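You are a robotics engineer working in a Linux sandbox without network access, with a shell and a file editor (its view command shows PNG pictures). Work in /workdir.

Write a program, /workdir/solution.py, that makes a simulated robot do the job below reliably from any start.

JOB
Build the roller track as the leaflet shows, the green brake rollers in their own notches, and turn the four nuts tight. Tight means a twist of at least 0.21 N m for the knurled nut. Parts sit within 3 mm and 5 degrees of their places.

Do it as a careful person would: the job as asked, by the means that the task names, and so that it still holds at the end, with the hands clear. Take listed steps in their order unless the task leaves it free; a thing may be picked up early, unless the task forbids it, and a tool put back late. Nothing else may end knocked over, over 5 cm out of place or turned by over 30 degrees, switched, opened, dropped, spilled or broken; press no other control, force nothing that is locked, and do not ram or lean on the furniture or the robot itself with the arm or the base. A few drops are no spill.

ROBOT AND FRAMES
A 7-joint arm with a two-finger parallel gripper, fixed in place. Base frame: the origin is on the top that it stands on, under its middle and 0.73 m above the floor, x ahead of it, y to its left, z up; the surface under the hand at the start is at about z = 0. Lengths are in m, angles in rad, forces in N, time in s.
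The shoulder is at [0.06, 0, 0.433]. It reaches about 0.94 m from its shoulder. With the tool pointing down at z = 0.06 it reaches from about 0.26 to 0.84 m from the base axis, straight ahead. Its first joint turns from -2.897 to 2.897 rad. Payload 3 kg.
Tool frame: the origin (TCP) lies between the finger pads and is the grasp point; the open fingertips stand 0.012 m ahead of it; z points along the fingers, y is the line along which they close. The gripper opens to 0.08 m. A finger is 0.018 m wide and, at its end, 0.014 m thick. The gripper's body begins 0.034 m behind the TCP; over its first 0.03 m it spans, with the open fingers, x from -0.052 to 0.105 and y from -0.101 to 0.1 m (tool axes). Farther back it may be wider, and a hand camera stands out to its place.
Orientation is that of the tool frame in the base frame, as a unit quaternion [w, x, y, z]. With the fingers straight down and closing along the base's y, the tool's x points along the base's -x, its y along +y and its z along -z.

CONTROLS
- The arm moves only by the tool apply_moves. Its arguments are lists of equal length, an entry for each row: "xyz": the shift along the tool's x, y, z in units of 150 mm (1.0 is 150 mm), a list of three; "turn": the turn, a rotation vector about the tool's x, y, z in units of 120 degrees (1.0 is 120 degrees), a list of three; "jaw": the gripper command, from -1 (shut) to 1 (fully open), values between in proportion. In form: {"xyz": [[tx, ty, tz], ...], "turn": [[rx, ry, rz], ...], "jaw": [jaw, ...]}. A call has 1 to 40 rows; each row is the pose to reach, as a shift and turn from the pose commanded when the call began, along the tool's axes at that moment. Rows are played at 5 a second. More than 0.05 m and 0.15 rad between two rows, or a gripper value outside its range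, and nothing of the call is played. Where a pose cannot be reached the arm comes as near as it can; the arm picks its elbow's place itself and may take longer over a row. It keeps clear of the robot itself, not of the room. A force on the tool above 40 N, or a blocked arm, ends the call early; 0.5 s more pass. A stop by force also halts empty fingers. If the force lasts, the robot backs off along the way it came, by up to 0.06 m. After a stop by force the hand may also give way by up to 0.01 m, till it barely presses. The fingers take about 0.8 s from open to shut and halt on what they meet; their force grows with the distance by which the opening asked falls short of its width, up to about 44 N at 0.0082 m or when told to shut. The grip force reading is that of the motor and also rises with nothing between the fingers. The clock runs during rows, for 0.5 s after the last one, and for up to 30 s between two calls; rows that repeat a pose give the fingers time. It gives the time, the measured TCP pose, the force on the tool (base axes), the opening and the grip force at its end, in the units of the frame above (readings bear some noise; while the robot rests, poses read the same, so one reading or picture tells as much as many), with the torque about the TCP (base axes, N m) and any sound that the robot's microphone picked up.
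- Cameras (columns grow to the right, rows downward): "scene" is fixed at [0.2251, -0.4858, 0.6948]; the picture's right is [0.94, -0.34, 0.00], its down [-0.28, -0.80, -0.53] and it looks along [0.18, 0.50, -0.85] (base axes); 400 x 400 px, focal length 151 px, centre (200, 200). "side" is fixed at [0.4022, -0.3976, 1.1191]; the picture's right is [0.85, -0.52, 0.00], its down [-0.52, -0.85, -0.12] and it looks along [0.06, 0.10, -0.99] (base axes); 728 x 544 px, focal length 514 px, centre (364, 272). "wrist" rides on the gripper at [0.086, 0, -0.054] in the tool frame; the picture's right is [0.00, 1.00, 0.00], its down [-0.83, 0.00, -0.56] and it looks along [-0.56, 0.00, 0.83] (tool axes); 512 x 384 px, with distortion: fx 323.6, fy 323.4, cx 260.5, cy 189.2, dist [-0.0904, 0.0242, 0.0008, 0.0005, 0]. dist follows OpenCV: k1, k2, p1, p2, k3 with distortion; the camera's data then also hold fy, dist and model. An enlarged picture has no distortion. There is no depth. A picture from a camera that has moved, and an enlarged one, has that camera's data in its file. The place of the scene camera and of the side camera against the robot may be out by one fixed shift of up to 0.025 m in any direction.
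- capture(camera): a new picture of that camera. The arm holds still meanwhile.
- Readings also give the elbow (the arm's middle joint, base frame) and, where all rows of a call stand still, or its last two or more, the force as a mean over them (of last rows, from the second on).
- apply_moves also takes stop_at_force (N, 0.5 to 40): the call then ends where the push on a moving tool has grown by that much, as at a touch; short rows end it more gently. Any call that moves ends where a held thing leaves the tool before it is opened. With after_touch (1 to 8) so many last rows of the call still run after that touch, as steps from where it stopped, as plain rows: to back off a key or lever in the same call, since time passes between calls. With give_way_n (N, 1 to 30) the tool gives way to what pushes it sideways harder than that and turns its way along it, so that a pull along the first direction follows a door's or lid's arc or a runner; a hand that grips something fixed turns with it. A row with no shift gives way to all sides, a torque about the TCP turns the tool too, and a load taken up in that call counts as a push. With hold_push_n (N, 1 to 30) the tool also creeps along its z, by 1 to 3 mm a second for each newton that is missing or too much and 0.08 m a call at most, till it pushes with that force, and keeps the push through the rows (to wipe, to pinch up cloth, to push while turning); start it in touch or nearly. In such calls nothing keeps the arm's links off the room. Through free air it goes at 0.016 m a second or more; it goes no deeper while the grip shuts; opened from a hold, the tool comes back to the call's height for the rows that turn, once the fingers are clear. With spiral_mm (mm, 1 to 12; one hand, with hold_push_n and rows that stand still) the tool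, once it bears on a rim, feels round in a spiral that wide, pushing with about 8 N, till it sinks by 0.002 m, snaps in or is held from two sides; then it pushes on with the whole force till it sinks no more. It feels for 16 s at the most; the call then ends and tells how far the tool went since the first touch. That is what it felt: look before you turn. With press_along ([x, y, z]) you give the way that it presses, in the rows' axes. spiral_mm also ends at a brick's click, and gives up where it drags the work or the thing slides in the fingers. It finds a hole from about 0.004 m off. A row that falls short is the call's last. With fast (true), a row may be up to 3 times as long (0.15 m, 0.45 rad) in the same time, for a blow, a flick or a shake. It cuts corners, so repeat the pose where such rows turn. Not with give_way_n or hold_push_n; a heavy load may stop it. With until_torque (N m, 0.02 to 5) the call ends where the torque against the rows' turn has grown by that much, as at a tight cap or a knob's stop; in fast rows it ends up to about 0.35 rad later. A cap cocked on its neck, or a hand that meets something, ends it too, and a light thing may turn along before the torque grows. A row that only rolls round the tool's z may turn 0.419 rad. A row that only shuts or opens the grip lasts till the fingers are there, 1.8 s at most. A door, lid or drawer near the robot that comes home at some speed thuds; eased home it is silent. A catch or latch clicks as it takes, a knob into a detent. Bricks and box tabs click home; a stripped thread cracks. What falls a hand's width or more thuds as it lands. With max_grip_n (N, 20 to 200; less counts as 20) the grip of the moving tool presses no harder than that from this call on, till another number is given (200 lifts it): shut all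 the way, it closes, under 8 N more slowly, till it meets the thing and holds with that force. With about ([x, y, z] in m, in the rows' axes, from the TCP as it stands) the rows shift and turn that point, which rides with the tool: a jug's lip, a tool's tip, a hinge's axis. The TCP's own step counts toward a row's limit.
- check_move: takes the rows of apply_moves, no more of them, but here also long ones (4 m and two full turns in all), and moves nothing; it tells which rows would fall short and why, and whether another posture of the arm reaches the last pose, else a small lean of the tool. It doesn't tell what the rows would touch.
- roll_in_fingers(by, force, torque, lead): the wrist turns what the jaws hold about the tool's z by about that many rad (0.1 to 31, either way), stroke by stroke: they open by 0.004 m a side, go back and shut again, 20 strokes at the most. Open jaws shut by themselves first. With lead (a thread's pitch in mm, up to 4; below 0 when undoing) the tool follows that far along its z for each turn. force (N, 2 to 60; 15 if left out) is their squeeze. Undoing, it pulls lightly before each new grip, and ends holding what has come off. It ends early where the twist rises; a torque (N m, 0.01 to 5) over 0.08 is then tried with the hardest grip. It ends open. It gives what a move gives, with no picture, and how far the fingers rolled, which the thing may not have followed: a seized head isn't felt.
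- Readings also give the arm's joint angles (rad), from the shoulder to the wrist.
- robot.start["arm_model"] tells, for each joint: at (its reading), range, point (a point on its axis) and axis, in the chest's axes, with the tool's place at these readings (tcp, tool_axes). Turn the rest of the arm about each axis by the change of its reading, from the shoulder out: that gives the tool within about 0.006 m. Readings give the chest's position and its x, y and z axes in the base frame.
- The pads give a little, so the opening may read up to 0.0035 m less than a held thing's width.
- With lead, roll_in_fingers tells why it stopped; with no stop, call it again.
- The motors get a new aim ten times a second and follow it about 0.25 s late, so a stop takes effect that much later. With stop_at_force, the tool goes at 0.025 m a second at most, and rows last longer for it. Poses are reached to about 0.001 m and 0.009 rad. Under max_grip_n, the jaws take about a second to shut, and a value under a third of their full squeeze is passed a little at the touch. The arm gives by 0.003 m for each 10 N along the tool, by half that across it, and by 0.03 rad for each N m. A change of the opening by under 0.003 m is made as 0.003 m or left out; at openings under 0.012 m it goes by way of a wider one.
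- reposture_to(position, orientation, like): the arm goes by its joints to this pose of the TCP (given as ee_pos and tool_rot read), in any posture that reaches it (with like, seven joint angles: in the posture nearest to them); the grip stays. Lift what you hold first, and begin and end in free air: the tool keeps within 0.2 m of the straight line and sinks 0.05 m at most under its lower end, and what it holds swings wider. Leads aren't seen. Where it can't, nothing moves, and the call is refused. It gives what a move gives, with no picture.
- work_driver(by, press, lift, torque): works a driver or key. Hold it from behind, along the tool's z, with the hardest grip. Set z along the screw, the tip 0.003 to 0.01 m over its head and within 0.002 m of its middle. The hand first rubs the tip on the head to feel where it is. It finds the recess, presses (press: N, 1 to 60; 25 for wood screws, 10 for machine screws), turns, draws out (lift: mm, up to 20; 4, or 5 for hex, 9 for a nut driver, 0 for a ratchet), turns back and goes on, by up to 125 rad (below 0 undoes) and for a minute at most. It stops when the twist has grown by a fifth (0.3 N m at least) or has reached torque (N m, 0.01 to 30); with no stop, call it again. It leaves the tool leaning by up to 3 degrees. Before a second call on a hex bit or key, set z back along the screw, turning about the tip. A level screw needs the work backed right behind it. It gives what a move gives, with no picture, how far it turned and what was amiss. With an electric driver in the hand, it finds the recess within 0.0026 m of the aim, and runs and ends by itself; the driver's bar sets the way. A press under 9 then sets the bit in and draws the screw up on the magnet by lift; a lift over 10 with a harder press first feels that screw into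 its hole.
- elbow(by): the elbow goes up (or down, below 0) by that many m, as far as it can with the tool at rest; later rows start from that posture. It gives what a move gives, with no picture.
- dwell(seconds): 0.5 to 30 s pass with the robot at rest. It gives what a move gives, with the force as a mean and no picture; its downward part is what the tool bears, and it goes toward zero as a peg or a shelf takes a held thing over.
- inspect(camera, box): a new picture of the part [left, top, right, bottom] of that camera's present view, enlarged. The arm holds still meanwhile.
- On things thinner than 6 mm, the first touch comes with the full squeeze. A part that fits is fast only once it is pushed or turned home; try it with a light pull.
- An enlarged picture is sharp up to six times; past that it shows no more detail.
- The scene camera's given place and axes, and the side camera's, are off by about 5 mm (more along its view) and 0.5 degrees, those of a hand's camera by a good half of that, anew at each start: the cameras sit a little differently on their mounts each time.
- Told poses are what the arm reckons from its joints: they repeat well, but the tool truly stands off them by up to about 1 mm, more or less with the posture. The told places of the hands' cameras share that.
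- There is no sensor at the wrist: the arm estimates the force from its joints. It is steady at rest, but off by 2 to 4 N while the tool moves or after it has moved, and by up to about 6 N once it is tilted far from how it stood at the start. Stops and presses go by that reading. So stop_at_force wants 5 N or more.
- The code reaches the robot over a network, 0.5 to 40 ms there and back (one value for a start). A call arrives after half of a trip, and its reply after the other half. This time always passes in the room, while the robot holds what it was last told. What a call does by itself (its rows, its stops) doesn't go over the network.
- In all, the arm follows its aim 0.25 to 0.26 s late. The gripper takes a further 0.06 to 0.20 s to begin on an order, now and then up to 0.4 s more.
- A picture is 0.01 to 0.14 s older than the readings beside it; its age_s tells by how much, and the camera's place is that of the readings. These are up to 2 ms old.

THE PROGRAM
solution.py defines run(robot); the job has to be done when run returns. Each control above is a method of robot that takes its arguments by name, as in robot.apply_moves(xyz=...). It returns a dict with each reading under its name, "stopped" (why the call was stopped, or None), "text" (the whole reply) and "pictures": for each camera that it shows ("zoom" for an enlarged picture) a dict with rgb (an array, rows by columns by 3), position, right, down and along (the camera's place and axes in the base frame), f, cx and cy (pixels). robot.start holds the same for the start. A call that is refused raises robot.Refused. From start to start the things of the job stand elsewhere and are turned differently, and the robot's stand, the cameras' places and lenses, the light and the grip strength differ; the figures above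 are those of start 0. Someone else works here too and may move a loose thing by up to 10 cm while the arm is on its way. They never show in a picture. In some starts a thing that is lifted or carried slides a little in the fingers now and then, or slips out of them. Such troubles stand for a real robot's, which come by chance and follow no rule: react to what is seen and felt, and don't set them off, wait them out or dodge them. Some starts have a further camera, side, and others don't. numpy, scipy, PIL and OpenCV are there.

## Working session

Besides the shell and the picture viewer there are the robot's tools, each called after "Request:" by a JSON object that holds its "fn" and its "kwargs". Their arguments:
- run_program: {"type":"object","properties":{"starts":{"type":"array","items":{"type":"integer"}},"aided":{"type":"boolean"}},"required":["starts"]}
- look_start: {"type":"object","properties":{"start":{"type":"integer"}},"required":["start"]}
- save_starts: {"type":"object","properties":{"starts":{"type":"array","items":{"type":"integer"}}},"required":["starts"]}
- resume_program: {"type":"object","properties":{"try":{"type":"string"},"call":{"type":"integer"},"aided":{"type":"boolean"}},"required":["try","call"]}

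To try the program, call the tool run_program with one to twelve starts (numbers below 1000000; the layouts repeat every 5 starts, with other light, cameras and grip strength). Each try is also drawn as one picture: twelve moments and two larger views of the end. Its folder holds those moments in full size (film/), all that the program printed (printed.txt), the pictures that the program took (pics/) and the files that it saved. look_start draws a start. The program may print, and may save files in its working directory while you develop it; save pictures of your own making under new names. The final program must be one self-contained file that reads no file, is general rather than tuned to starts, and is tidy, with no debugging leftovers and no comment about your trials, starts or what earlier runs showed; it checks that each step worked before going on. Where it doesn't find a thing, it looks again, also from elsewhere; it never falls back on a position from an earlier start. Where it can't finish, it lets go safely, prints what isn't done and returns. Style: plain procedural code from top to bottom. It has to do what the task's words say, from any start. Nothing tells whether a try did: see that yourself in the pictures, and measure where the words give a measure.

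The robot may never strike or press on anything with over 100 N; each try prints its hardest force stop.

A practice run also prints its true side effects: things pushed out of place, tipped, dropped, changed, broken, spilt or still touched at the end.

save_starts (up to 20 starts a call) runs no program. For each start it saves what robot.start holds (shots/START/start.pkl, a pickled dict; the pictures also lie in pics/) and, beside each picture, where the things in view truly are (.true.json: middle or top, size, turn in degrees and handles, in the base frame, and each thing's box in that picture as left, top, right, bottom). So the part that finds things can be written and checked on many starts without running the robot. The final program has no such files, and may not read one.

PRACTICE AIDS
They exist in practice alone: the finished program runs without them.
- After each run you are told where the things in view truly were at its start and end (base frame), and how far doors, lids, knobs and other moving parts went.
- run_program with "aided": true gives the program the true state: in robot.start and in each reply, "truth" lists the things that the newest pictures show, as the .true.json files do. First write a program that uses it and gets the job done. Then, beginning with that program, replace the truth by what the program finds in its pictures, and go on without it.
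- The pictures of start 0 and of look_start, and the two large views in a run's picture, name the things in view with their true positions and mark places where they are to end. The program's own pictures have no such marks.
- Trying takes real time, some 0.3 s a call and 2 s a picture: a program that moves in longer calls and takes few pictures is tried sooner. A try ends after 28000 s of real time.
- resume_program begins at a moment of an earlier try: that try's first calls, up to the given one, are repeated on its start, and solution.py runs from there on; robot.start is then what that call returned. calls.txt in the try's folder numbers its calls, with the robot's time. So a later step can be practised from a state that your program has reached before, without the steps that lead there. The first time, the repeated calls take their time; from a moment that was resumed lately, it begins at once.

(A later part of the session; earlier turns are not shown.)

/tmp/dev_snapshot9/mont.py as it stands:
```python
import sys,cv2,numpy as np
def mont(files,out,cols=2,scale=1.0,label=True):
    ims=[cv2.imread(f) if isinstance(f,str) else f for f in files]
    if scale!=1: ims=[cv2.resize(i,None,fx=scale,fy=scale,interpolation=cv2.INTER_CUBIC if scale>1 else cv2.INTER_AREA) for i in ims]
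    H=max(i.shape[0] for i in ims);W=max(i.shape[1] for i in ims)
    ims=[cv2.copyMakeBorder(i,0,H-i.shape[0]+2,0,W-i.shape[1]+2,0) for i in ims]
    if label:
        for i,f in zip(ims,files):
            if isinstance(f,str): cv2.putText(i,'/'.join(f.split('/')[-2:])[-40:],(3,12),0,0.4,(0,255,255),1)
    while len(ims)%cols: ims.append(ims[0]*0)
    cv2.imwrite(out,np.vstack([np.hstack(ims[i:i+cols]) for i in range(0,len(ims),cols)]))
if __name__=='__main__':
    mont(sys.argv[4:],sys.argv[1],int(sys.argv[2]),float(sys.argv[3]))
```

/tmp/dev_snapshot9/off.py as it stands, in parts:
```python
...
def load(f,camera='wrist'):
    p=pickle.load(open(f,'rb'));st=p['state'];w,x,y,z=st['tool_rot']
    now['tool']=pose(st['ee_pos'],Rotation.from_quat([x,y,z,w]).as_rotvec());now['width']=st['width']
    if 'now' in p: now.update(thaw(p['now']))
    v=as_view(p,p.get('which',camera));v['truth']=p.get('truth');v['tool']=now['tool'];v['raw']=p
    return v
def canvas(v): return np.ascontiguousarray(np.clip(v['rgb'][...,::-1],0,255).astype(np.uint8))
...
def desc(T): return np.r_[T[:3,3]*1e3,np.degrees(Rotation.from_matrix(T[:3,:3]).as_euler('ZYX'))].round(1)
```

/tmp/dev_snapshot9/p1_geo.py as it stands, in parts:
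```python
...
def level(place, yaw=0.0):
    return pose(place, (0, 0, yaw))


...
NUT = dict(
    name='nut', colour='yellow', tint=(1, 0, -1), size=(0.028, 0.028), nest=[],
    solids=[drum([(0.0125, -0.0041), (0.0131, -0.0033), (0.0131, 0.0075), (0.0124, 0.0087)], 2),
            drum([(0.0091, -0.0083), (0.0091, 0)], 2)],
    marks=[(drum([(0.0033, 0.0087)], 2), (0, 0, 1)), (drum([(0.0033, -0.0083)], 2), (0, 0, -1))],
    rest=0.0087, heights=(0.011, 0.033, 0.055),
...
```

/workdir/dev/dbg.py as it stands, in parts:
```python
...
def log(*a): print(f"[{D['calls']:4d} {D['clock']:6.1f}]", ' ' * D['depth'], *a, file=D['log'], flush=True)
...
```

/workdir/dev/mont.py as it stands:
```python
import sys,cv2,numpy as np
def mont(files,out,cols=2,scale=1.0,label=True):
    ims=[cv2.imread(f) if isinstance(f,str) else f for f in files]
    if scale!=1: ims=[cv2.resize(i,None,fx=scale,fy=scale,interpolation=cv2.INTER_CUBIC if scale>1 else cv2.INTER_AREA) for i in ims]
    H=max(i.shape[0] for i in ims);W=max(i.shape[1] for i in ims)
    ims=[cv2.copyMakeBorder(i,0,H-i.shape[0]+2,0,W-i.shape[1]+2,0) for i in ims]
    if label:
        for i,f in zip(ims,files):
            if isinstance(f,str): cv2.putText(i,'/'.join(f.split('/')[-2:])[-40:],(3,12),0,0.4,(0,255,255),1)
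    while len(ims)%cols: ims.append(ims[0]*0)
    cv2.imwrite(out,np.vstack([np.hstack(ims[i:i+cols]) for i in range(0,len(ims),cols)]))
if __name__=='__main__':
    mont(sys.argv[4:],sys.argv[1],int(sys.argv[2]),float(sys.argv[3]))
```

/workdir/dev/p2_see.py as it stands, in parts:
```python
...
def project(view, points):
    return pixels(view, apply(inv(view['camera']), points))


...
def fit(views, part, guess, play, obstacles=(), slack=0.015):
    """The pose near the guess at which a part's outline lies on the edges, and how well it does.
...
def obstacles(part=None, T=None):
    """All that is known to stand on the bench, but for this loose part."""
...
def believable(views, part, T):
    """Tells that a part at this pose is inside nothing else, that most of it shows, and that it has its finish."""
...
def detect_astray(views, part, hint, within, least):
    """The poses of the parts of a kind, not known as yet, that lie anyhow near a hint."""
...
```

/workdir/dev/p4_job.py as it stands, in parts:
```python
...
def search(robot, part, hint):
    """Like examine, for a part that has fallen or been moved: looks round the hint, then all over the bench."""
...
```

Request:
{"fn": "run_program", "kwargs": {"starts": [39,40,47,48,49,50,51,52,53,54]}}

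```text
start 39: the program ran to its end; ended at 1433 s after 762 calls; force stops 0; side effects: none; picture: runs/052_start39/film.png
truly, at the start (base frame, m): steel roller middle [0.213, -0.208, 0.026], turned 0.0 degrees; steel roller middle [0.783, -0.208, 0.026], turned 0.0 degrees; steel roller middle [0.121, -0.208, 0.026], turned 0.0 degrees; green brake roller middle [0.829, -0.208, 0.026], turned 0.0 degrees; steel roller middle [0.737, -0.208, 0.026], turned 0.0 degrees; steel roller middle [0.075, -0.208, 0.026], turned 0.0 degrees; green brake roller middle [0.875, -0.208, 0.026], turned 0.0 degrees; steel roller middle [0.167, -0.208, 0.026], turned 0.0 degrees; end stop middle [-0.045, -0.25, 0.038], turned 0.0 degrees; guide rail middle [0.321, -0.403, 0.009], turned 2.0 degrees; guide rail middle [0.726, -0.335, 0.009], turned 4.0 degrees; knurled nut middle [0.011, -0.324, 0.009], turned -121.0 degrees; knurled nut middle [0.101, -0.341, 0.009], turned -99.0 degrees; knurled nut middle [0.024, -0.266, 0.009], turned -79.0 degrees; knurled nut middle [0.008, -0.17, 0.009], turned -89.0 degrees; track leaflet middle [0.53, 0.041, 0.133], turned -9.0 degrees
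truly, at the end (base frame, m): steel roller middle [0.484, -0.204, 0.036], turned 0.0 degrees; steel roller middle [0.525, -0.205, 0.036], turned 0.0 degrees; steel roller middle [0.358, -0.205, 0.036], turned 0.0 degrees; green brake roller middle [0.567, -0.204, 0.036], turned 0.0 degrees; steel roller middle [0.609, -0.205, 0.037], turned 0.0 degrees; steel roller middle [0.315, -0.204, 0.036], turned 0.0 degrees; green brake roller middle [0.441, -0.204, 0.037], turned 0.0 degrees; steel roller middle [0.399, -0.204, 0.036], turned 0.0 degrees; end stop middle [0.639, -0.206, 0.048], turned 0.0 degrees; guide rail middle [0.474, -0.286, 0.054], turned 0.0 degrees; guide rail middle [0.475, -0.124, 0.054], turned 0.0 degrees; knurled nut middle [0.289, -0.124, 0.071], turned -127.0 degrees; knurled nut middle [0.289, -0.286, 0.071], turned -89.0 degrees; knurled nut middle [0.661, -0.286, 0.071], turned -37.0 degrees; knurled nut middle [0.661, -0.124, 0.071], turned 180.0 degrees; track leaflet middle [0.53, 0.041, 0.133], turned -9.0 degrees
200 DROP steel roller [0.1734, -0.2145, 0.0686]
200 insert [-75.6, 0.0, 36.0, 90.0, 0.0, 0.0]) -> False
209 search steel roller, [172.9, -214.2, 64.5, 90.4,  -> ([167.1, -209.2, 26.5, 90.2, -
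615 set_down  -> [385.1, -399.8, 8.8, 2.7, 0.0,
623 search nut, [385.1, -399.8, 8.8, 2.7, 0.0, 0.2]) -> ([385.1, -399.5, 8.8, 62.5, -1
631 DROP nut [0.3851, -0.3993, 0.0481]
633 pick nut, [385.1, -399.5, 8.8, 62.5, -1.2, 0.2] -> False
642 search nut, [385.1, -399.5, 8.8, 62.5, -1.2, 0.2] -> ([385.3, -399.1, 9.1, 89.8, -1
The track is built and its nuts are tight.
clock 1432.7 calls 762 views 90 real 1553 j5 (1.183, 390)

start 40: the program ran to its end; ended at 1454 s after 762 calls; force stops 0; side effects: none; picture: runs/052_start40/film.png
truly, at the start (base frame, m): steel roller middle [0.213, -0.208, 0.026], turned 0.0 degrees; steel roller middle [0.783, -0.208, 0.026], turned 0.0 degrees; steel roller middle [0.121, -0.208, 0.026], turned 0.0 degrees; green brake roller middle [0.829, -0.208, 0.026], turned 0.0 degrees; steel roller middle [0.737, -0.208, 0.026], turned 0.0 degrees; steel roller middle [0.075, -0.208, 0.026], turned 0.0 degrees; green brake roller middle [0.875, -0.208, 0.026], turned 0.0 degrees; steel roller middle [0.167, -0.208, 0.026], turned 0.0 degrees; end stop middle [-0.045, -0.25, 0.038], turned 0.0 degrees; guide rail middle [0.331, -0.405, 0.009], turned 6.0 degrees; guide rail middle [0.637, -0.343, 0.009], turned -1.0 degrees; knurled nut middle [-0.02, -0.379, 0.009], turned -91.0 degrees; knurled nut middle [0.08, -0.354, 0.009], turned -57.0 degrees; knurled nut middle [0.024, -0.289, 0.009], turned -117.0 degrees; knurled nut middle [0.006, -0.226, 0.009], turned -89.0 degrees; track leaflet middle [0.439, 0.022, 0.133], turned -1.0 degrees
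truly, at the end (base frame, m): steel roller middle [0.484, -0.205, 0.036], turned 0.0 degrees; steel roller middle [0.525, -0.206, 0.036], turned 0.0 degrees; steel roller middle [0.357, -0.205, 0.036], turned 0.0 degrees; green brake roller middle [0.567, -0.205, 0.036], turned 0.0 degrees; steel roller middle [0.61, -0.205, 0.036], turned 0.0 degrees; steel roller middle [0.315, -0.205, 0.036], turned 0.0 degrees; green brake roller middle [0.441, -0.205, 0.036], turned 0.0 degrees; steel roller middle [0.399, -0.204, 0.036], turned 0.0 degrees; end stop middle [0.639, -0.205, 0.048], turned 0.0 degrees; guide rail middle [0.475, -0.287, 0.054], turned 0.0 degrees; guide rail middle [0.476, -0.124, 0.054], turned 0.0 degrees; knurled nut middle [0.661, -0.286, 0.071], turned 159.0 degrees; knurled nut middle [0.289, -0.286, 0.071], turned -54.0 degrees; knurled nut middle [0.289, -0.124, 0.071], turned -86.0 degrees; knurled nut middle [0.661, -0.124, 0.071], turned -58.0 degrees; track leaflet middle [0.439, 0.022, 0.133], turned -1.0 degrees
479 DROP nut [-0.0202, -0.3791, 0.0559]
479 insert [186.0, -81.0, 78.0, 0.0, 0.0, 0.0]) -> False
489 search nut, [-19.9, -378.6, 49.0, 64.9, 0.0, -0.1 -> ([-11.1, -323.0, 13.7, 150.0, 
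504 set_down  -> [265.2, -411.2, 11.5, 5.9, -17
513 search nut, [265.2, -411.2, 11.5, 5.9, -17.9, -0. -> ([268.5, -410.7, 8.5, 0.0, 0.1
The track is built and its nuts are tight.
clock 1454.4 calls 762 views 84 real 1629 j5 (1.944, 496)

start 47: the program ran to its end; ended at 1323 s after 733 calls; force stops 0; side effects: none; picture: runs/052_start47/film.png
truly, at the start (base frame, m): steel roller middle [0.213, -0.208, 0.026], turned 0.0 degrees; steel roller middle [0.783, -0.208, 0.026], turned 0.0 degrees; steel roller middle [0.121, -0.208, 0.026], turned 0.0 degrees; green brake roller middle [0.829, -0.208, 0.026], turned 0.0 degrees; steel roller middle [0.737, -0.208, 0.026], turned 0.0 degrees; steel roller middle [0.075, -0.208, 0.026], turned 0.0 degrees; green brake roller middle [0.875, -0.208, 0.026], turned 0.0 degrees; steel roller middle [0.167, -0.208, 0.026], turned 0.0 degrees; end stop middle [-0.045, -0.25, 0.038], turned 0.0 degrees; guide rail middle [0.256, -0.392, 0.009], turned 13.0 degrees; guide rail middle [0.726, -0.342, 0.009], turned -2.0 degrees; knurled nut middle [0.018, -0.32, 0.009], turned -85.0 degrees; knurled nut middle [0.015, -0.374, 0.009], turned -110.0 degrees; knurled nut middle [0.015, -0.255, 0.009], turned -73.0 degrees; knurled nut middle [0.011, -0.156, 0.009], turned -111.0 degrees
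truly, at the end (base frame, m): steel roller middle [0.526, -0.205, 0.036], turned 0.0 degrees; steel roller middle [0.61, -0.204, 0.036], turned 0.0 degrees; steel roller middle [0.4, -0.207, 0.036], turned 0.0 degrees; green brake roller middle [0.567, -0.207, 0.036], turned 0.0 degrees; steel roller middle [0.315, -0.204, 0.036], turned 0.0 degrees; steel roller middle [0.357, -0.204, 0.036], turned 0.0 degrees; green brake roller middle [0.442, -0.206, 0.036], turned 0.0 degrees; steel roller middle [0.484, -0.203, 0.036], turned 0.0 degrees; end stop middle [0.639, -0.205, 0.048], turned 0.0 degrees; guide rail middle [0.475, -0.286, 0.054], turned 0.0 degrees; guide rail middle [0.475, -0.125, 0.054], turned 0.0 degrees; knurled nut middle [0.289, -0.124, 0.071], turned -91.0 degrees; knurled nut middle [0.289, -0.286, 0.071], turned -125.0 degrees; knurled nut middle [0.661, -0.286, 0.071], turned -75.0 degrees; knurled nut middle [0.661, -0.124, 0.071], turned 178.0 degrees; track leaflet middle [0.572, 0.057, 0.133], turned -5.0 degrees
201 feel_in green roller, 0.03988) -> None
607 set_down  -> [265.0, -389.6, 9.1, 13.3, 0.1
616 search nut, [265.0, -389.6, 9.1, 13.3, 0.1, 0.1]) -> ([264.7, -388.9, 8.3, -0.0, -0
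The track is built and its nuts are tight.
clock 1323.4 calls 733 views 78 real 1485 j5 (1.785, 214)

start 48: the program ran to its end; ended at 2018 s after 897 calls; force stops 0; side effects: none; picture: runs/052_start48/film.png
truly, at the start (base frame, m): steel roller middle [0.213, -0.208, 0.026], turned 0.0 degrees; steel roller middle [0.783, -0.208, 0.026], turned 0.0 degrees; steel roller middle [0.121, -0.208, 0.026], turned 0.0 degrees; green brake roller middle [0.829, -0.208, 0.026], turned 0.0 degrees; steel roller middle [0.737, -0.208, 0.026], turned 0.0 degrees; steel roller middle [0.075, -0.208, 0.026], turned 0.0 degrees; green brake roller middle [0.875, -0.208, 0.026], turned 0.0 degrees; steel roller middle [0.167, -0.208, 0.026], turned 0.0 degrees; end stop middle [-0.045, -0.25, 0.038], turned 0.0 degrees; guide rail middle [0.254, -0.381, 0.009], turned 9.0 degrees; guide rail middle [0.689, -0.389, 0.009], turned 13.0 degrees; knurled nut middle [0.02, -0.406, 0.009], turned -85.0 degrees; knurled nut middle [-0.005, -0.29, 0.009], turned -92.0 degrees; knurled nut middle [0.023, -0.207, 0.009], turned -111.0 degrees; knurled nut middle [0.009, -0.142, 0.009], turned -52.0 degrees
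truly, at the end (base frame, m): steel roller middle [0.483, -0.204, 0.036], turned 0.0 degrees; steel roller middle [0.525, -0.205, 0.036], turned 0.0 degrees; steel roller middle [0.358, -0.205, 0.036], turned 0.0 degrees; green brake roller middle [0.567, -0.205, 0.036], turned 0.0 degrees; steel roller middle [0.609, -0.205, 0.037], turned 0.0 degrees; steel roller middle [0.315, -0.205, 0.036], turned 0.0 degrees; green brake roller middle [0.441, -0.205, 0.036], turned 0.0 degrees; steel roller middle [0.4, -0.205, 0.036], turned 0.0 degrees; end stop middle [0.639, -0.205, 0.048], turned 0.0 degrees; guide rail middle [0.476, -0.287, 0.054], turned 0.0 degrees; guide rail middle [0.475, -0.124, 0.054], turned 0.0 degrees; knurled nut middle [0.289, -0.286, 0.071], turned -90.0 degrees; knurled nut middle [0.289, -0.124, 0.071], turned -44.0 degrees; knurled nut middle [0.661, -0.286, 0.071], turned -142.0 degrees; knurled nut middle [0.661, -0.124, 0.071], turned 68.0 degrees; track leaflet middle [0.399, 0.074, 0.133], turned 8.0 degrees
656 set_down  -> [192.0, -389.7, 8.9, 8.6, -0.1
664 search nut, [192.0, -389.7, 8.9, 8.6, -0.1, 0.1]) -> ([190.0, -388.8, 11.9, -72.2, 
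682 set_down  -> [191.0, -420.3, 15.7, -171.6, 
691 search nut, [191.0, -420.3, 15.7, -171.6, -82.8,  -> ([191.3, -424.5, 13.3, 3.8, 88
707 set_down  -> [263.5, -378.9, 10.3, 8.4, 16.
716 search nut, [263.5, -378.9, 10.3, 8.4, 16.2, -0.4 -> ([260.4, -378.9, 8.9, 90.1, -2
The track is built and its nuts are tight.
clock 2018.4 calls 897 views 88 real 2203 j5 (1.93, 672)

start 49: the program ran to its end; ended at 1267 s after 719 calls; force stops 1, the hardest at 40 N; side effects: none; picture: runs/052_start49/film.png
truly, at the start (base frame, m): steel roller middle [0.213, -0.208, 0.026], turned 0.0 degrees; steel roller middle [0.783, -0.208, 0.026], turned 0.0 degrees; steel roller middle [0.121, -0.208, 0.026], turned 0.0 degrees; green brake roller middle [0.829, -0.208, 0.026], turned 0.0 degrees; steel roller middle [0.737, -0.208, 0.026], turned 0.0 degrees; steel roller middle [0.075, -0.208, 0.026], turned 0.0 degrees; green brake roller middle [0.875, -0.208, 0.026], turned 0.0 degrees; steel roller middle [0.167, -0.208, 0.026], turned 0.0 degrees; end stop middle [-0.045, -0.25, 0.038], turned 0.0 degrees; guide rail middle [0.321, -0.403, 0.009], turned 2.0 degrees; guide rail middle [0.726, -0.335, 0.009], turned 4.0 degrees; knurled nut middle [0.011, -0.324, 0.009], turned -121.0 degrees; knurled nut middle [0.101, -0.341, 0.009], turned -99.0 degrees; knurled nut middle [0.024, -0.266, 0.009], turned -79.0 degrees; knurled nut middle [0.008, -0.17, 0.009], turned -89.0 degrees; track leaflet middle [0.53, 0.041, 0.133], turned -9.0 degrees
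truly, at the end (base frame, m): steel roller middle [0.483, -0.207, 0.036], turned 0.0 degrees; steel roller middle [0.61, -0.207, 0.036], turned 0.0 degrees; steel roller middle [0.357, -0.207, 0.037], turned 0.0 degrees; green brake roller middle [0.567, -0.206, 0.036], turned 0.0 degrees; steel roller middle [0.525, -0.205, 0.036], turned 0.0 degrees; steel roller middle [0.315, -0.205, 0.036], turned 0.0 degrees; green brake roller middle [0.442, -0.206, 0.036], turned 0.0 degrees; steel roller middle [0.4, -0.205, 0.036], turned 0.0 degrees; end stop middle [0.639, -0.205, 0.048], turned 0.0 degrees; guide rail middle [0.474, -0.286, 0.054], turned 0.0 degrees; guide rail middle [0.475, -0.124, 0.054], turned 0.0 degrees; knurled nut middle [0.289, -0.124, 0.071], turned -127.0 degrees; knurled nut middle [0.289, -0.286, 0.071], turned -100.0 degrees; knurled nut middle [0.661, -0.286, 0.071], turned -39.0 degrees; knurled nut middle [0.661, -0.124, 0.071], turned -177.0 degrees; track leaflet middle [0.53, 0.041, 0.133], turned -9.0 degrees
594 set_down  -> [266.0, -404.5, 8.6, 2.5, 0.1,
603 search nut, [266.0, -404.5, 8.6, 2.5, 0.1, -0.0]) -> ([266.5, -404.3, 8.4, 124.9, -
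The track is built and its nuts are tight.
clock 1266.7 calls 719 views 78 real 1360 j5 (1.784, 229)

start 50: the program ran to its end; ended at 1348 s after 725 calls; force stops 0; side effects: none; picture: runs/052_start50/film.png
truly, at the start (base frame, m): steel roller middle [0.213, -0.208, 0.026], turned 0.0 degrees; steel roller middle [0.783, -0.208, 0.026], turned 0.0 degrees; steel roller middle [0.121, -0.208, 0.026], turned 0.0 degrees; green brake roller middle [0.829, -0.208, 0.026], turned 0.0 degrees; steel roller middle [0.737, -0.208, 0.026], turned 0.0 degrees; steel roller middle [0.075, -0.208, 0.026], turned 0.0 degrees; green brake roller middle [0.875, -0.208, 0.026], turned 0.0 degrees; steel roller middle [0.167, -0.208, 0.026], turned 0.0 degrees; end stop middle [-0.045, -0.25, 0.038], turned 0.0 degrees; guide rail middle [0.331, -0.405, 0.009], turned 6.0 degrees; guide rail middle [0.637, -0.343, 0.009], turned -1.0 degrees; knurled nut middle [-0.02, -0.379, 0.009], turned -91.0 degrees; knurled nut middle [0.08, -0.354, 0.009], turned -57.0 degrees; knurled nut middle [0.024, -0.289, 0.009], turned -117.0 degrees; knurled nut middle [0.006, -0.226, 0.009], turned -89.0 degrees; track leaflet middle [0.439, 0.022, 0.133], turned -1.0 degrees
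truly, at the end (base frame, m): steel roller middle [0.483, -0.204, 0.037], turned 0.0 degrees; steel roller middle [0.61, -0.204, 0.036], turned 0.0 degrees; steel roller middle [0.357, -0.207, 0.037], turned 0.0 degrees; green brake roller middle [0.567, -0.207, 0.036], turned 0.0 degrees; steel roller middle [0.525, -0.204, 0.037], turned 0.0 degrees; steel roller middle [0.315, -0.205, 0.036], turned 0.0 degrees; green brake roller middle [0.441, -0.205, 0.036], turned 0.0 degrees; steel roller middle [0.399, -0.205, 0.036], turned 0.0 degrees; end stop middle [0.639, -0.205, 0.048], turned 0.0 degrees; guide rail middle [0.475, -0.286, 0.054], turned 0.0 degrees; guide rail middle [0.476, -0.123, 0.054], turned 0.0 degrees; knurled nut middle [0.661, -0.286, 0.071], turned -95.0 degrees; knurled nut middle [0.289, -0.286, 0.071], turned -63.0 degrees; knurled nut middle [0.289, -0.124, 0.071], turned -92.0 degrees; knurled nut middle [0.661, -0.124, 0.071], turned -60.0 degrees; track leaflet middle [0.439, 0.022, 0.133], turned -1.0 degrees
79 pick steel roller, [736.7, -208.2, 22.0, 90.0,  -> False
87 search steel roller, [736.7, -208.2, 22.0, 90.0,  -> ([737.0, -207.6, 24.8, 90.0, -
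The track is built and its nuts are tight.
clock 1348.4 calls 725 views 80 real 1482 j5 (1.777, 245)

start 51: the program ran to its end; ended at 1411 s after 728 calls; force stops 0; side effects: none; picture: runs/052_start51/film.png
truly, at the start (base frame, m): steel roller middle [0.213, -0.208, 0.026], turned 0.0 degrees; steel roller middle [0.783, -0.208, 0.026], turned 0.0 degrees; steel roller middle [0.121, -0.208, 0.026], turned 0.0 degrees; green brake roller middle [0.829, -0.208, 0.026], turned 0.0 degrees; steel roller middle [0.737, -0.208, 0.026], turned 0.0 degrees; steel roller middle [0.075, -0.208, 0.026], turned 0.0 degrees; green brake roller middle [0.875, -0.208, 0.026], turned 0.0 degrees; steel roller middle [0.167, -0.208, 0.026], turned 0.0 degrees; end stop middle [-0.045, -0.25, 0.038], turned 0.0 degrees; guide rail middle [0.377, -0.415, 0.009], turned 1.0 degrees; guide rail middle [0.644, -0.357, 0.009], turned 5.0 degrees; knurled nut middle [0.155, -0.348, 0.009], turned -115.0 degrees; knurled nut middle [0.067, -0.37, 0.009], turned -63.0 degrees; knurled nut middle [0.021, -0.286, 0.009], turned -83.0 degrees; knurled nut middle [-0.002, -0.151, 0.009], turned -66.0 degrees; track leaflet middle [0.419, 0.027, 0.133], turned -5.0 degrees
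truly, at the end (base frame, m): steel roller middle [0.525, -0.205, 0.037], turned 0.0 degrees; steel roller middle [0.61, -0.204, 0.036], turned 0.0 degrees; steel roller middle [0.4, -0.207, 0.036], turned 0.0 degrees; green brake roller middle [0.567, -0.206, 0.036], turned 0.0 degrees; steel roller middle [0.316, -0.206, 0.036], turned 0.0 degrees; steel roller middle [0.357, -0.204, 0.036], turned 0.0 degrees; green brake roller middle [0.441, -0.207, 0.036], turned 0.0 degrees; steel roller middle [0.483, -0.206, 0.036], turned 0.0 degrees; end stop middle [0.639, -0.204, 0.048], turned 0.0 degrees; guide rail middle [0.475, -0.286, 0.054], turned 0.0 degrees; guide rail middle [0.476, -0.123, 0.054], turned 0.0 degrees; knurled nut middle [0.289, -0.286, 0.071], turned -115.0 degrees; knurled nut middle [0.289, -0.124, 0.071], turned -63.0 degrees; knurled nut middle [0.661, -0.286, 0.071], turned -64.0 degrees; knurled nut middle [0.661, -0.124, 0.071], turned -161.0 degrees; track leaflet middle [0.419, 0.028, 0.133], turned -5.0 degrees
588 set_down  -> [381.5, -415.0, 8.8, 1.6, -0.1
596 search nut, [381.5, -415.0, 8.8, 1.6, -0.1, -0.1] -> ([381.3, -414.6, 9.4, 159.2, -
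The track is built and its nuts are tight.
clock 1411.0 calls 728 views 78 real 1572 j5 (1.285, 189)

start 52: the program ran to its end; ended at 1457 s after 756 calls; force stops 0; side effects: none; picture: runs/052_start52/film.png
truly, at the start (base frame, m): steel roller middle [0.213, -0.208, 0.026], turned 0.0 degrees; steel roller middle [0.783, -0.208, 0.026], turned 0.0 degrees; steel roller middle [0.121, -0.208, 0.026], turned 0.0 degrees; green brake roller middle [0.829, -0.208, 0.026], turned 0.0 degrees; steel roller middle [0.737, -0.208, 0.026], turned 0.0 degrees; steel roller middle [0.075, -0.208, 0.026], turned 0.0 degrees; green brake roller middle [0.875, -0.208, 0.026], turned 0.0 degrees; steel roller middle [0.167, -0.208, 0.026], turned 0.0 degrees; end stop middle [-0.045, -0.25, 0.038], turned 0.0 degrees; guide rail middle [0.256, -0.392, 0.009], turned 13.0 degrees; guide rail middle [0.726, -0.342, 0.009], turned -2.0 degrees; knurled nut middle [0.018, -0.32, 0.009], turned -85.0 degrees; knurled nut middle [0.015, -0.374, 0.009], turned -110.0 degrees; knurled nut middle [0.015, -0.255, 0.009], turned -73.0 degrees; knurled nut middle [0.011, -0.156, 0.009], turned -111.0 degrees
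truly, at the end (base frame, m): steel roller middle [0.484, -0.206, 0.036], turned 0.0 degrees; steel roller middle [0.526, -0.205, 0.036], turned 0.0 degrees; steel roller middle [0.357, -0.206, 0.036], turned 0.0 degrees; green brake roller middle [0.568, -0.206, 0.036], turned 0.0 degrees; steel roller middle [0.609, -0.205, 0.036], turned 0.0 degrees; steel roller middle [0.315, -0.205, 0.036], turned 0.0 degrees; green brake roller middle [0.441, -0.207, 0.036], turned 0.0 degrees; steel roller middle [0.399, -0.205, 0.037], turned 0.0 degrees; end stop middle [0.639, -0.205, 0.048], turned 0.0 degrees; guide rail middle [0.474, -0.286, 0.054], turned 0.0 degrees; guide rail middle [0.476, -0.124, 0.054], turned 0.0 degrees; knurled nut middle [0.289, -0.124, 0.071], turned -109.0 degrees; knurled nut middle [0.289, -0.286, 0.071], turned -111.0 degrees; knurled nut middle [0.661, -0.286, 0.071], turned -59.0 degrees; knurled nut middle [0.661, -0.124, 0.071], turned 169.0 degrees; track leaflet middle [0.572, 0.057, 0.133], turned -5.0 degrees
392 DROP nut [0.0181, -0.3194, 0.0483]
394 pick nut, [18.7, -320.1, 8.7, 80.8, 0.0, 0.0],  -> False
404 search nut, [18.7, -320.1, 8.7, 80.8, 0.0, 0.0]) -> ([21.5, -319.1, 8.9, 97.0, -3.
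614 set_down  -> [260.4, -390.3, 8.9, 13.6, 0.0
623 search nut, [260.4, -390.3, 8.9, 13.6, 0.0, 0.3]) -> ([260.8, -390.3, 9.2, 65.3, -1
The track is built and its nuts are tight.
clock 1456.9 calls 756 views 83 real 1660 j5 (1.787, 217)

start 53: the program ran to its end; ended at 1698 s after 857 calls; force stops 0; side effects: none; picture: runs/052_start53/film.png
truly, at the start (base frame, m): steel roller middle [0.213, -0.208, 0.026], turned 0.0 degrees; steel roller middle [0.783, -0.208, 0.026], turned 0.0 degrees; steel roller middle [0.121, -0.208, 0.026], turned 0.0 degrees; green brake roller middle [0.829, -0.208, 0.026], turned 0.0 degrees; steel roller middle [0.737, -0.208, 0.026], turned 0.0 degrees; steel roller middle [0.075, -0.208, 0.026], turned 0.0 degrees; green brake roller middle [0.875, -0.208, 0.026], turned 0.0 degrees; steel roller middle [0.167, -0.208, 0.026], turned 0.0 degrees; end stop middle [-0.045, -0.25, 0.038], turned 0.0 degrees; guide rail middle [0.254, -0.381, 0.009], turned 9.0 degrees; guide rail middle [0.689, -0.389, 0.009], turned 13.0 degrees; knurled nut middle [0.02, -0.406, 0.009], turned -85.0 degrees; knurled nut middle [-0.005, -0.29, 0.009], turned -92.0 degrees; knurled nut middle [0.023, -0.207, 0.009], turned -111.0 degrees; knurled nut middle [0.009, -0.142, 0.009], turned -52.0 degrees
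truly, at the end (base frame, m): steel roller middle [0.483, -0.204, 0.036], turned 0.0 degrees; steel roller middle [0.525, -0.205, 0.036], turned 0.0 degrees; steel roller middle [0.357, -0.205, 0.037], turned 0.0 degrees; green brake roller middle [0.568, -0.205, 0.036], turned 0.0 degrees; steel roller middle [0.609, -0.204, 0.036], turned 0.0 degrees; steel roller middle [0.315, -0.205, 0.037], turned 180.0 degrees; green brake roller middle [0.442, -0.206, 0.036], turned 0.0 degrees; steel roller middle [0.399, -0.205, 0.037], turned 0.0 degrees; end stop middle [0.639, -0.205, 0.048], turned 0.0 degrees; guide rail middle [0.476, -0.286, 0.054], turned 0.0 degrees; guide rail middle [0.475, -0.124, 0.054], turned 0.0 degrees; knurled nut middle [0.289, -0.286, 0.071], turned -89.0 degrees; knurled nut middle [0.289, -0.124, 0.071], turned -45.0 degrees; knurled nut middle [0.661, -0.286, 0.071], turned -143.0 degrees; knurled nut middle [0.661, -0.124, 0.071], turned -136.0 degrees; track leaflet middle [0.399, 0.074, 0.133], turned 8.0 degrees
261 DROP steel roller [0.2696, -0.2067, 0.1118]
261 insert [-159.4, 0.0, 36.0, 90.0, 0.0, 0.0]) -> False
272 search steel roller, [269.6, -207.3, 107.8, 89.9, -> ([227.3, -208.2, 21.6, 79.8, 3
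282 DROP steel roller [0.2302, -0.207, 0.0641]
282 insert [-159.4, 0.0, 36.0, 90.0, 0.0, 0.0]) -> False
292 search steel roller, [229.7, -206.6, 59.6, 79.6,  -> ([227.9, -210.9, 22.1, 67.4, 8
386 DROP nut [0.2781, -0.2899, 0.1058]
386 insert [-186.0, -81.0, 78.0, 0.0, 0.0, 0.0]) -> False
396 search nut, [278.0, -289.9, 98.7, 89.0, 0.1, 0.6] -> ([225.8, -312.5, 8.4, 0.1, 1.0
549 feel_in nut, 0.0861) -> None
697 DROP nut [-0.0039, -0.2037, 0.1036]
700 set_down  -> [-4.7, -199.0, 93.8, -80.2, -0
709 search nut, [-4.7, -199.0, 93.8, -80.2, -0.2, 0.1 -> ([3.3, -172.3, 8.1, 95.5, -0.8
727 set_down  -> [258.4, -380.6, 9.0, 9.2, -0.3
736 search nut, [258.4, -380.6, 9.0, 9.2, -0.3, 0.2]) -> ([259.1, -380.0, 8.6, 0.0, 0.1
The track is built and its nuts are tight.
clock 1698.0 calls 857 views 99 real 1883 j5 (1.787, 237)

start 54: the program ran to its end; ended at 1484 s after 778 calls; force stops 0; side effects: none; picture: runs/052_start54/film.png
truly, at the start (base frame, m): steel roller middle [0.213, -0.208, 0.026], turned 0.0 degrees; steel roller middle [0.783, -0.208, 0.026], turned 0.0 degrees; steel roller middle [0.121, -0.208, 0.026], turned 0.0 degrees; green brake roller middle [0.829, -0.208, 0.026], turned 0.0 degrees; steel roller middle [0.737, -0.208, 0.026], turned 0.0 degrees; steel roller middle [0.075, -0.208, 0.026], turned 0.0 degrees; green brake roller middle [0.875, -0.208, 0.026], turned 0.0 degrees; steel roller middle [0.167, -0.208, 0.026], turned 0.0 degrees; end stop middle [-0.045, -0.25, 0.038], turned 0.0 degrees; guide rail middle [0.321, -0.403, 0.009], turned 2.0 degrees; guide rail middle [0.726, -0.335, 0.009], turned 4.0 degrees; knurled nut middle [0.011, -0.324, 0.009], turned -121.0 degrees; knurled nut middle [0.101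, -0.341, 0.009], turned -99.0 degrees; knurled nut middle [0.024, -0.266, 0.009], turned -79.0 degrees; knurled nut middle [0.008, -0.17, 0.009], turned -89.0 degrees
truly, at the end (base frame, m): steel roller middle [0.484, -0.205, 0.036], turned 0.0 degrees; steel roller middle [0.525, -0.205, 0.036], turned 0.0 degrees; steel roller middle [0.357, -0.205, 0.036], turned 0.0 degrees; green brake roller middle [0.567, -0.205, 0.036], turned 0.0 degrees; steel roller middle [0.609, -0.205, 0.036], turned 0.0 degrees; steel roller middle [0.315, -0.205, 0.036], turned 0.0 degrees; green brake roller middle [0.441, -0.205, 0.036], turned 0.0 degrees; steel roller middle [0.399, -0.204, 0.036], turned 0.0 degrees; end stop middle [0.639, -0.204, 0.048], turned 0.0 degrees; guide rail middle [0.475, -0.287, 0.054], turned 0.0 degrees; guide rail middle [0.475, -0.124, 0.054], turned 0.0 degrees; knurled nut middle [0.289, -0.124, 0.071], turned -127.0 degrees; knurled nut middle [0.289, -0.286, 0.071], turned -92.0 degrees; knurled nut middle [0.661, -0.286, 0.071], turned -35.0 degrees; knurled nut middle [0.661, -0.124, 0.071], turned -169.0 degrees; track leaflet middle [0.53, 0.041, 0.133], turned -9.0 degrees
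402 pick nut, [11.5, -323.2, 8.7, 43.9, 0.0, 0.0],  -> False
411 search nut, [11.5, -323.2, 8.7, 43.9, 0.0, 0.0]) -> ([-34.8, -376.1, 9.0, -0.0, -0
625 set_down  -> [266.2, -405.0, 8.7, 2.5, -0.2
634 search nut, [266.2, -405.0, 8.7, 2.5, -0.2, 0.2]) -> ([265.9, -404.1, 8.5, 70.6, -3
The track is built and its nuts are tight.
clock 1484.3 calls 778 views 83 real 1646 j5 (1.777, 236)
```

```bash
cd /workdir; cat > dev/tw.py <<'EOF'
import re,sys,glob
for d in sorted(glob.glob(f'/workdir/runs/{sys.argv[1]}*')):
    L=open(d+'/log.txt').read().split('\n');o=[]
    for i,l in enumerate(L):
        if re.search(r'\] +tighten \(',l): s=i
        if '<- tighten' in l:
            seg=L[s:i];M=lambda x:float(re.search(r' M (\S+)',x).group(1))
            a=[x for x in seg if '. apply' in x]
            k=max(j for j,x in enumerate(a) if '. apply 10' in x)
            rolls=''.join('T' if 'twist at' in x else 'F' if 'passed its' in x else '.' for x in seg if '. roll' in x)
            spins=sum(bool(re.search(r'\. apply (10|14) ',x)) and 'w 0.03' in x for x in seg)
            o.append(f"{M(a[k-1]):5.2f} {M(a[k]):5.2f} {M(a[k+1]):5.2f} d={M(a[k])-M(a[k+1]):4.2f} {rolls:10s}")
    print(d[-2:],' | '.join(o))
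EOF
python3 dev/tw.py 052; grep -n "passed its" runs/052_start49/log.txt | cut -c1-260;  ./lg 052_start53 695 700 200
```

```text
39 -0.20 -0.04  0.03 d=-0.07 ..TT       | -0.15  0.51 -0.03 d=0.54 .....TT    |  0.04 -0.22 -0.12 d=-0.10 ........TT | -0.06  0.26 -0.18 d=0.44 ........TT
40  0.03  0.02 -0.11 d=0.13 ..T.T      |  0.12 -0.17 -0.05 d=-0.12 ..TT       | -0.18  0.22 -0.04 d=0.26 ........TT | -0.09  0.04 -0.04 d=0.08 ........T.....T
47 -0.30  0.46 -0.06 d=0.52 ..TT       |  0.15 -0.18  0.03 d=-0.21 ...TT      | -0.18  0.63 -0.01 d=0.64 ........TT | -0.01  0.24  0.03 d=0.21 .......TT 
48 -0.19 -0.15 -0.12 d=-0.03 ..TT       |  0.04 -0.21 -0.01 d=-0.20 ..TT       | -0.12  0.09 -0.01 d=0.10 ........T.......................T |  0.04  0.09 -0.08 d=0.17 .........T..............................T
49 -0.10  0.02 -0.13 d=0.15 ..TT       | -0.24  0.23 -0.11 d=0.34 ..TT       | -0.10 -0.39 -0.22 d=-0.17 ......TT   | -0.30  0.26 -0.27 d=0.53 ......TT  
50  0.11  0.11  0.01 d=0.10 ..TT       |  0.13 -0.05 -0.07 d=0.02 ..TT       | -0.01  0.13 -0.05 d=0.18 ........TT | -0.07  0.00 -0.01 d=0.01 ........T..T
51  0.15  0.47  0.31 d=0.16 ..TT       | -0.07  0.39  0.23 d=0.16 ...TT      |  0.22  0.35  0.19 d=0.16 .........TT |  0.06  0.30  0.13 d=0.17 ..............T.T
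52 -0.10  0.21 -0.01 d=0.22 ..T.T      | -0.24  0.18  0.05 d=0.13 ...TT      | -0.15  0.23  0.16 d=0.07 .........T.T |  0.03 -0.20 -0.04 d=-0.16 .........T.....T
53  0.29 -0.13  0.05 d=-0.18 ..TT       |  0.36 -0.09 -0.07 d=-0.02 ...TT      |  0.12  0.21  0.09 d=0.12 .......T.................T | -0.16  0.56  0.08 d=0.48 ........TT
54 -0.13 -0.23 -0.14 d=-0.09 ..TT       | -0.36  0.16 -0.06 d=0.22 ...TT      |  0.00  0.13 -0.12 d=0.25 .........TT | -0.06  0.20 -0.13 d=0.33 ..............T......T
506:[ 319  363.3]    . apply 40 {'stop_at_force': 9} [474.9, -286.2, 63.2, -0.1, -0.1, 0.0] w 0.0198 F [-0.4, -0.8, 0.0] M -0.09 q [-0.6, 0.7, 0.0, 2.3, -0.1, 0.2, -0.5] stopped in row 38: the force on the tool passed its limit at 40 N (the readings are from a
[ 695 1356.3] . apply 2 [10.8,-156.5,46.5,-80.0,34.3,-0.1] w 0.0253 F [1.7,-0.5,-0.4] M 0.04
[ 695 1356.3] <- pick True
[ 695 1356.3] set_down ()
[ 696 1356.3] handiest [195.3,-390.2,18.1,9.0,34.2,-0.0] 0.0373
[ 697 1357.8] . apply 18 [-3.9,-203.7,103.6,-80.1,34.0,0.1] w 0.0 F [0.9,-1.1,1.2] M 0.24 q [-0.6,0.6,-0.8,2.8,0.6,0.6,-0.7] stopped in row 3: the held thing left the tool; the commanded pose is now t
[ 698 1359.0] . apply 1 [-3.9,-203.3,103.3,-80.0,34.1,0.1] w 0.037 F [0.9,-0.8,0.5] M 0.08
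[ 699 1359.9] . apply 2 [-1.4,-220.3,128.7,-80.0,34.0,0.2] w 0.037 F [1.4,0.2,-0.1] M 0.16
[ 700 1361.0] . apply 1 [-1.2,-220.1,128.7,-80.0,34.1,0.1] w 0.0797 F [1.4,0.1,-0.2] M 0.15
[ 700 1361.0] <- set_down [-4.7,-199.0,93.8,-80.2,-0.2,0.1]
[ 700 1361.0] search (,nut,[-4.7,-199.0,93.8,-80.2,-0.2,0.1])
```

```bash
cd /workdir; ./lg 052_start48 656 664 120 | grep "view [0-9]\|<- det"; cd dev; python3 - <<'EOF'
from off import *
import re
L=open('/workdir/runs/052_start48/log.txt').read().split('\n')
ns=[int(re.search(r'view (\d+)',l).group(1)) for l in L if re.search(r'^\[ 6(5[6-9]|6[0-9]) .*view \d+ wrist',l)]
out=[]
for n in ns:
    v=load(f'/workdir/runs/052_start48/v{n:03d}.pkl');im=canvas(v)
    u=project(v,np.array([[.190,-.389,.009]]))[0].astype(int)
    c=cv2.getRectSubPix(im,(100,100),tuple(map(float,u)));out.append(cv2.resize(c,None,fx=3,fy=3,interpolation=cv2.INTER_CUBIC))
mont(out,'/workdir/v/a.png',6,0.8)
views=[load(f'/workdir/runs/052_start48/v{n:03d}.pkl') for n in ns[1:4]]
for lie in NUT['lies'][:2]:
  for z in (.0087,.012):
    U,ag=fit(views,NUT,level((.190,-.389,z))@lie,NUT['stray'],obstacles(),.008);print(desc(U),ag,believable(views,NUT,U))
print([desc(T) for T in detect_astray(views,NUT,level((.19,-.389,.01)),.057,.45)])
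EOF
```

```text
[ 658 1330.2] view 72 wrist
[ 658 1330.2] <- detect_astray ([190.3,-401.0,32.2,-90.8,18.6,178.3])
[ 660 1333.4] view 73 wrist
[ 662 1334.7] view 74 wrist
[ 664 1336.1] view 75 wrist
[ 664 1336.1] <- detect_astray ([190.0,-388.8,11.9,-72.2,10.3,-177.9])
[ 189.9 -388.8    8.8    0.     0.9    3.2] 0.8804713804713805 True
[ 189.9 -388.8    8.9    0.     0.9    3.3] 0.8804713804713805 True
[ 190.1 -388.9   12.1 -180.    -0.4  170.6] 0.85 True
[ 190.1 -388.9   12.1 -180.    -0.5  170.7] 0.8462962962962962 True
[array([ 190. , -388.8,   11.9,  -72.2,   10.3, -177.9])]
```

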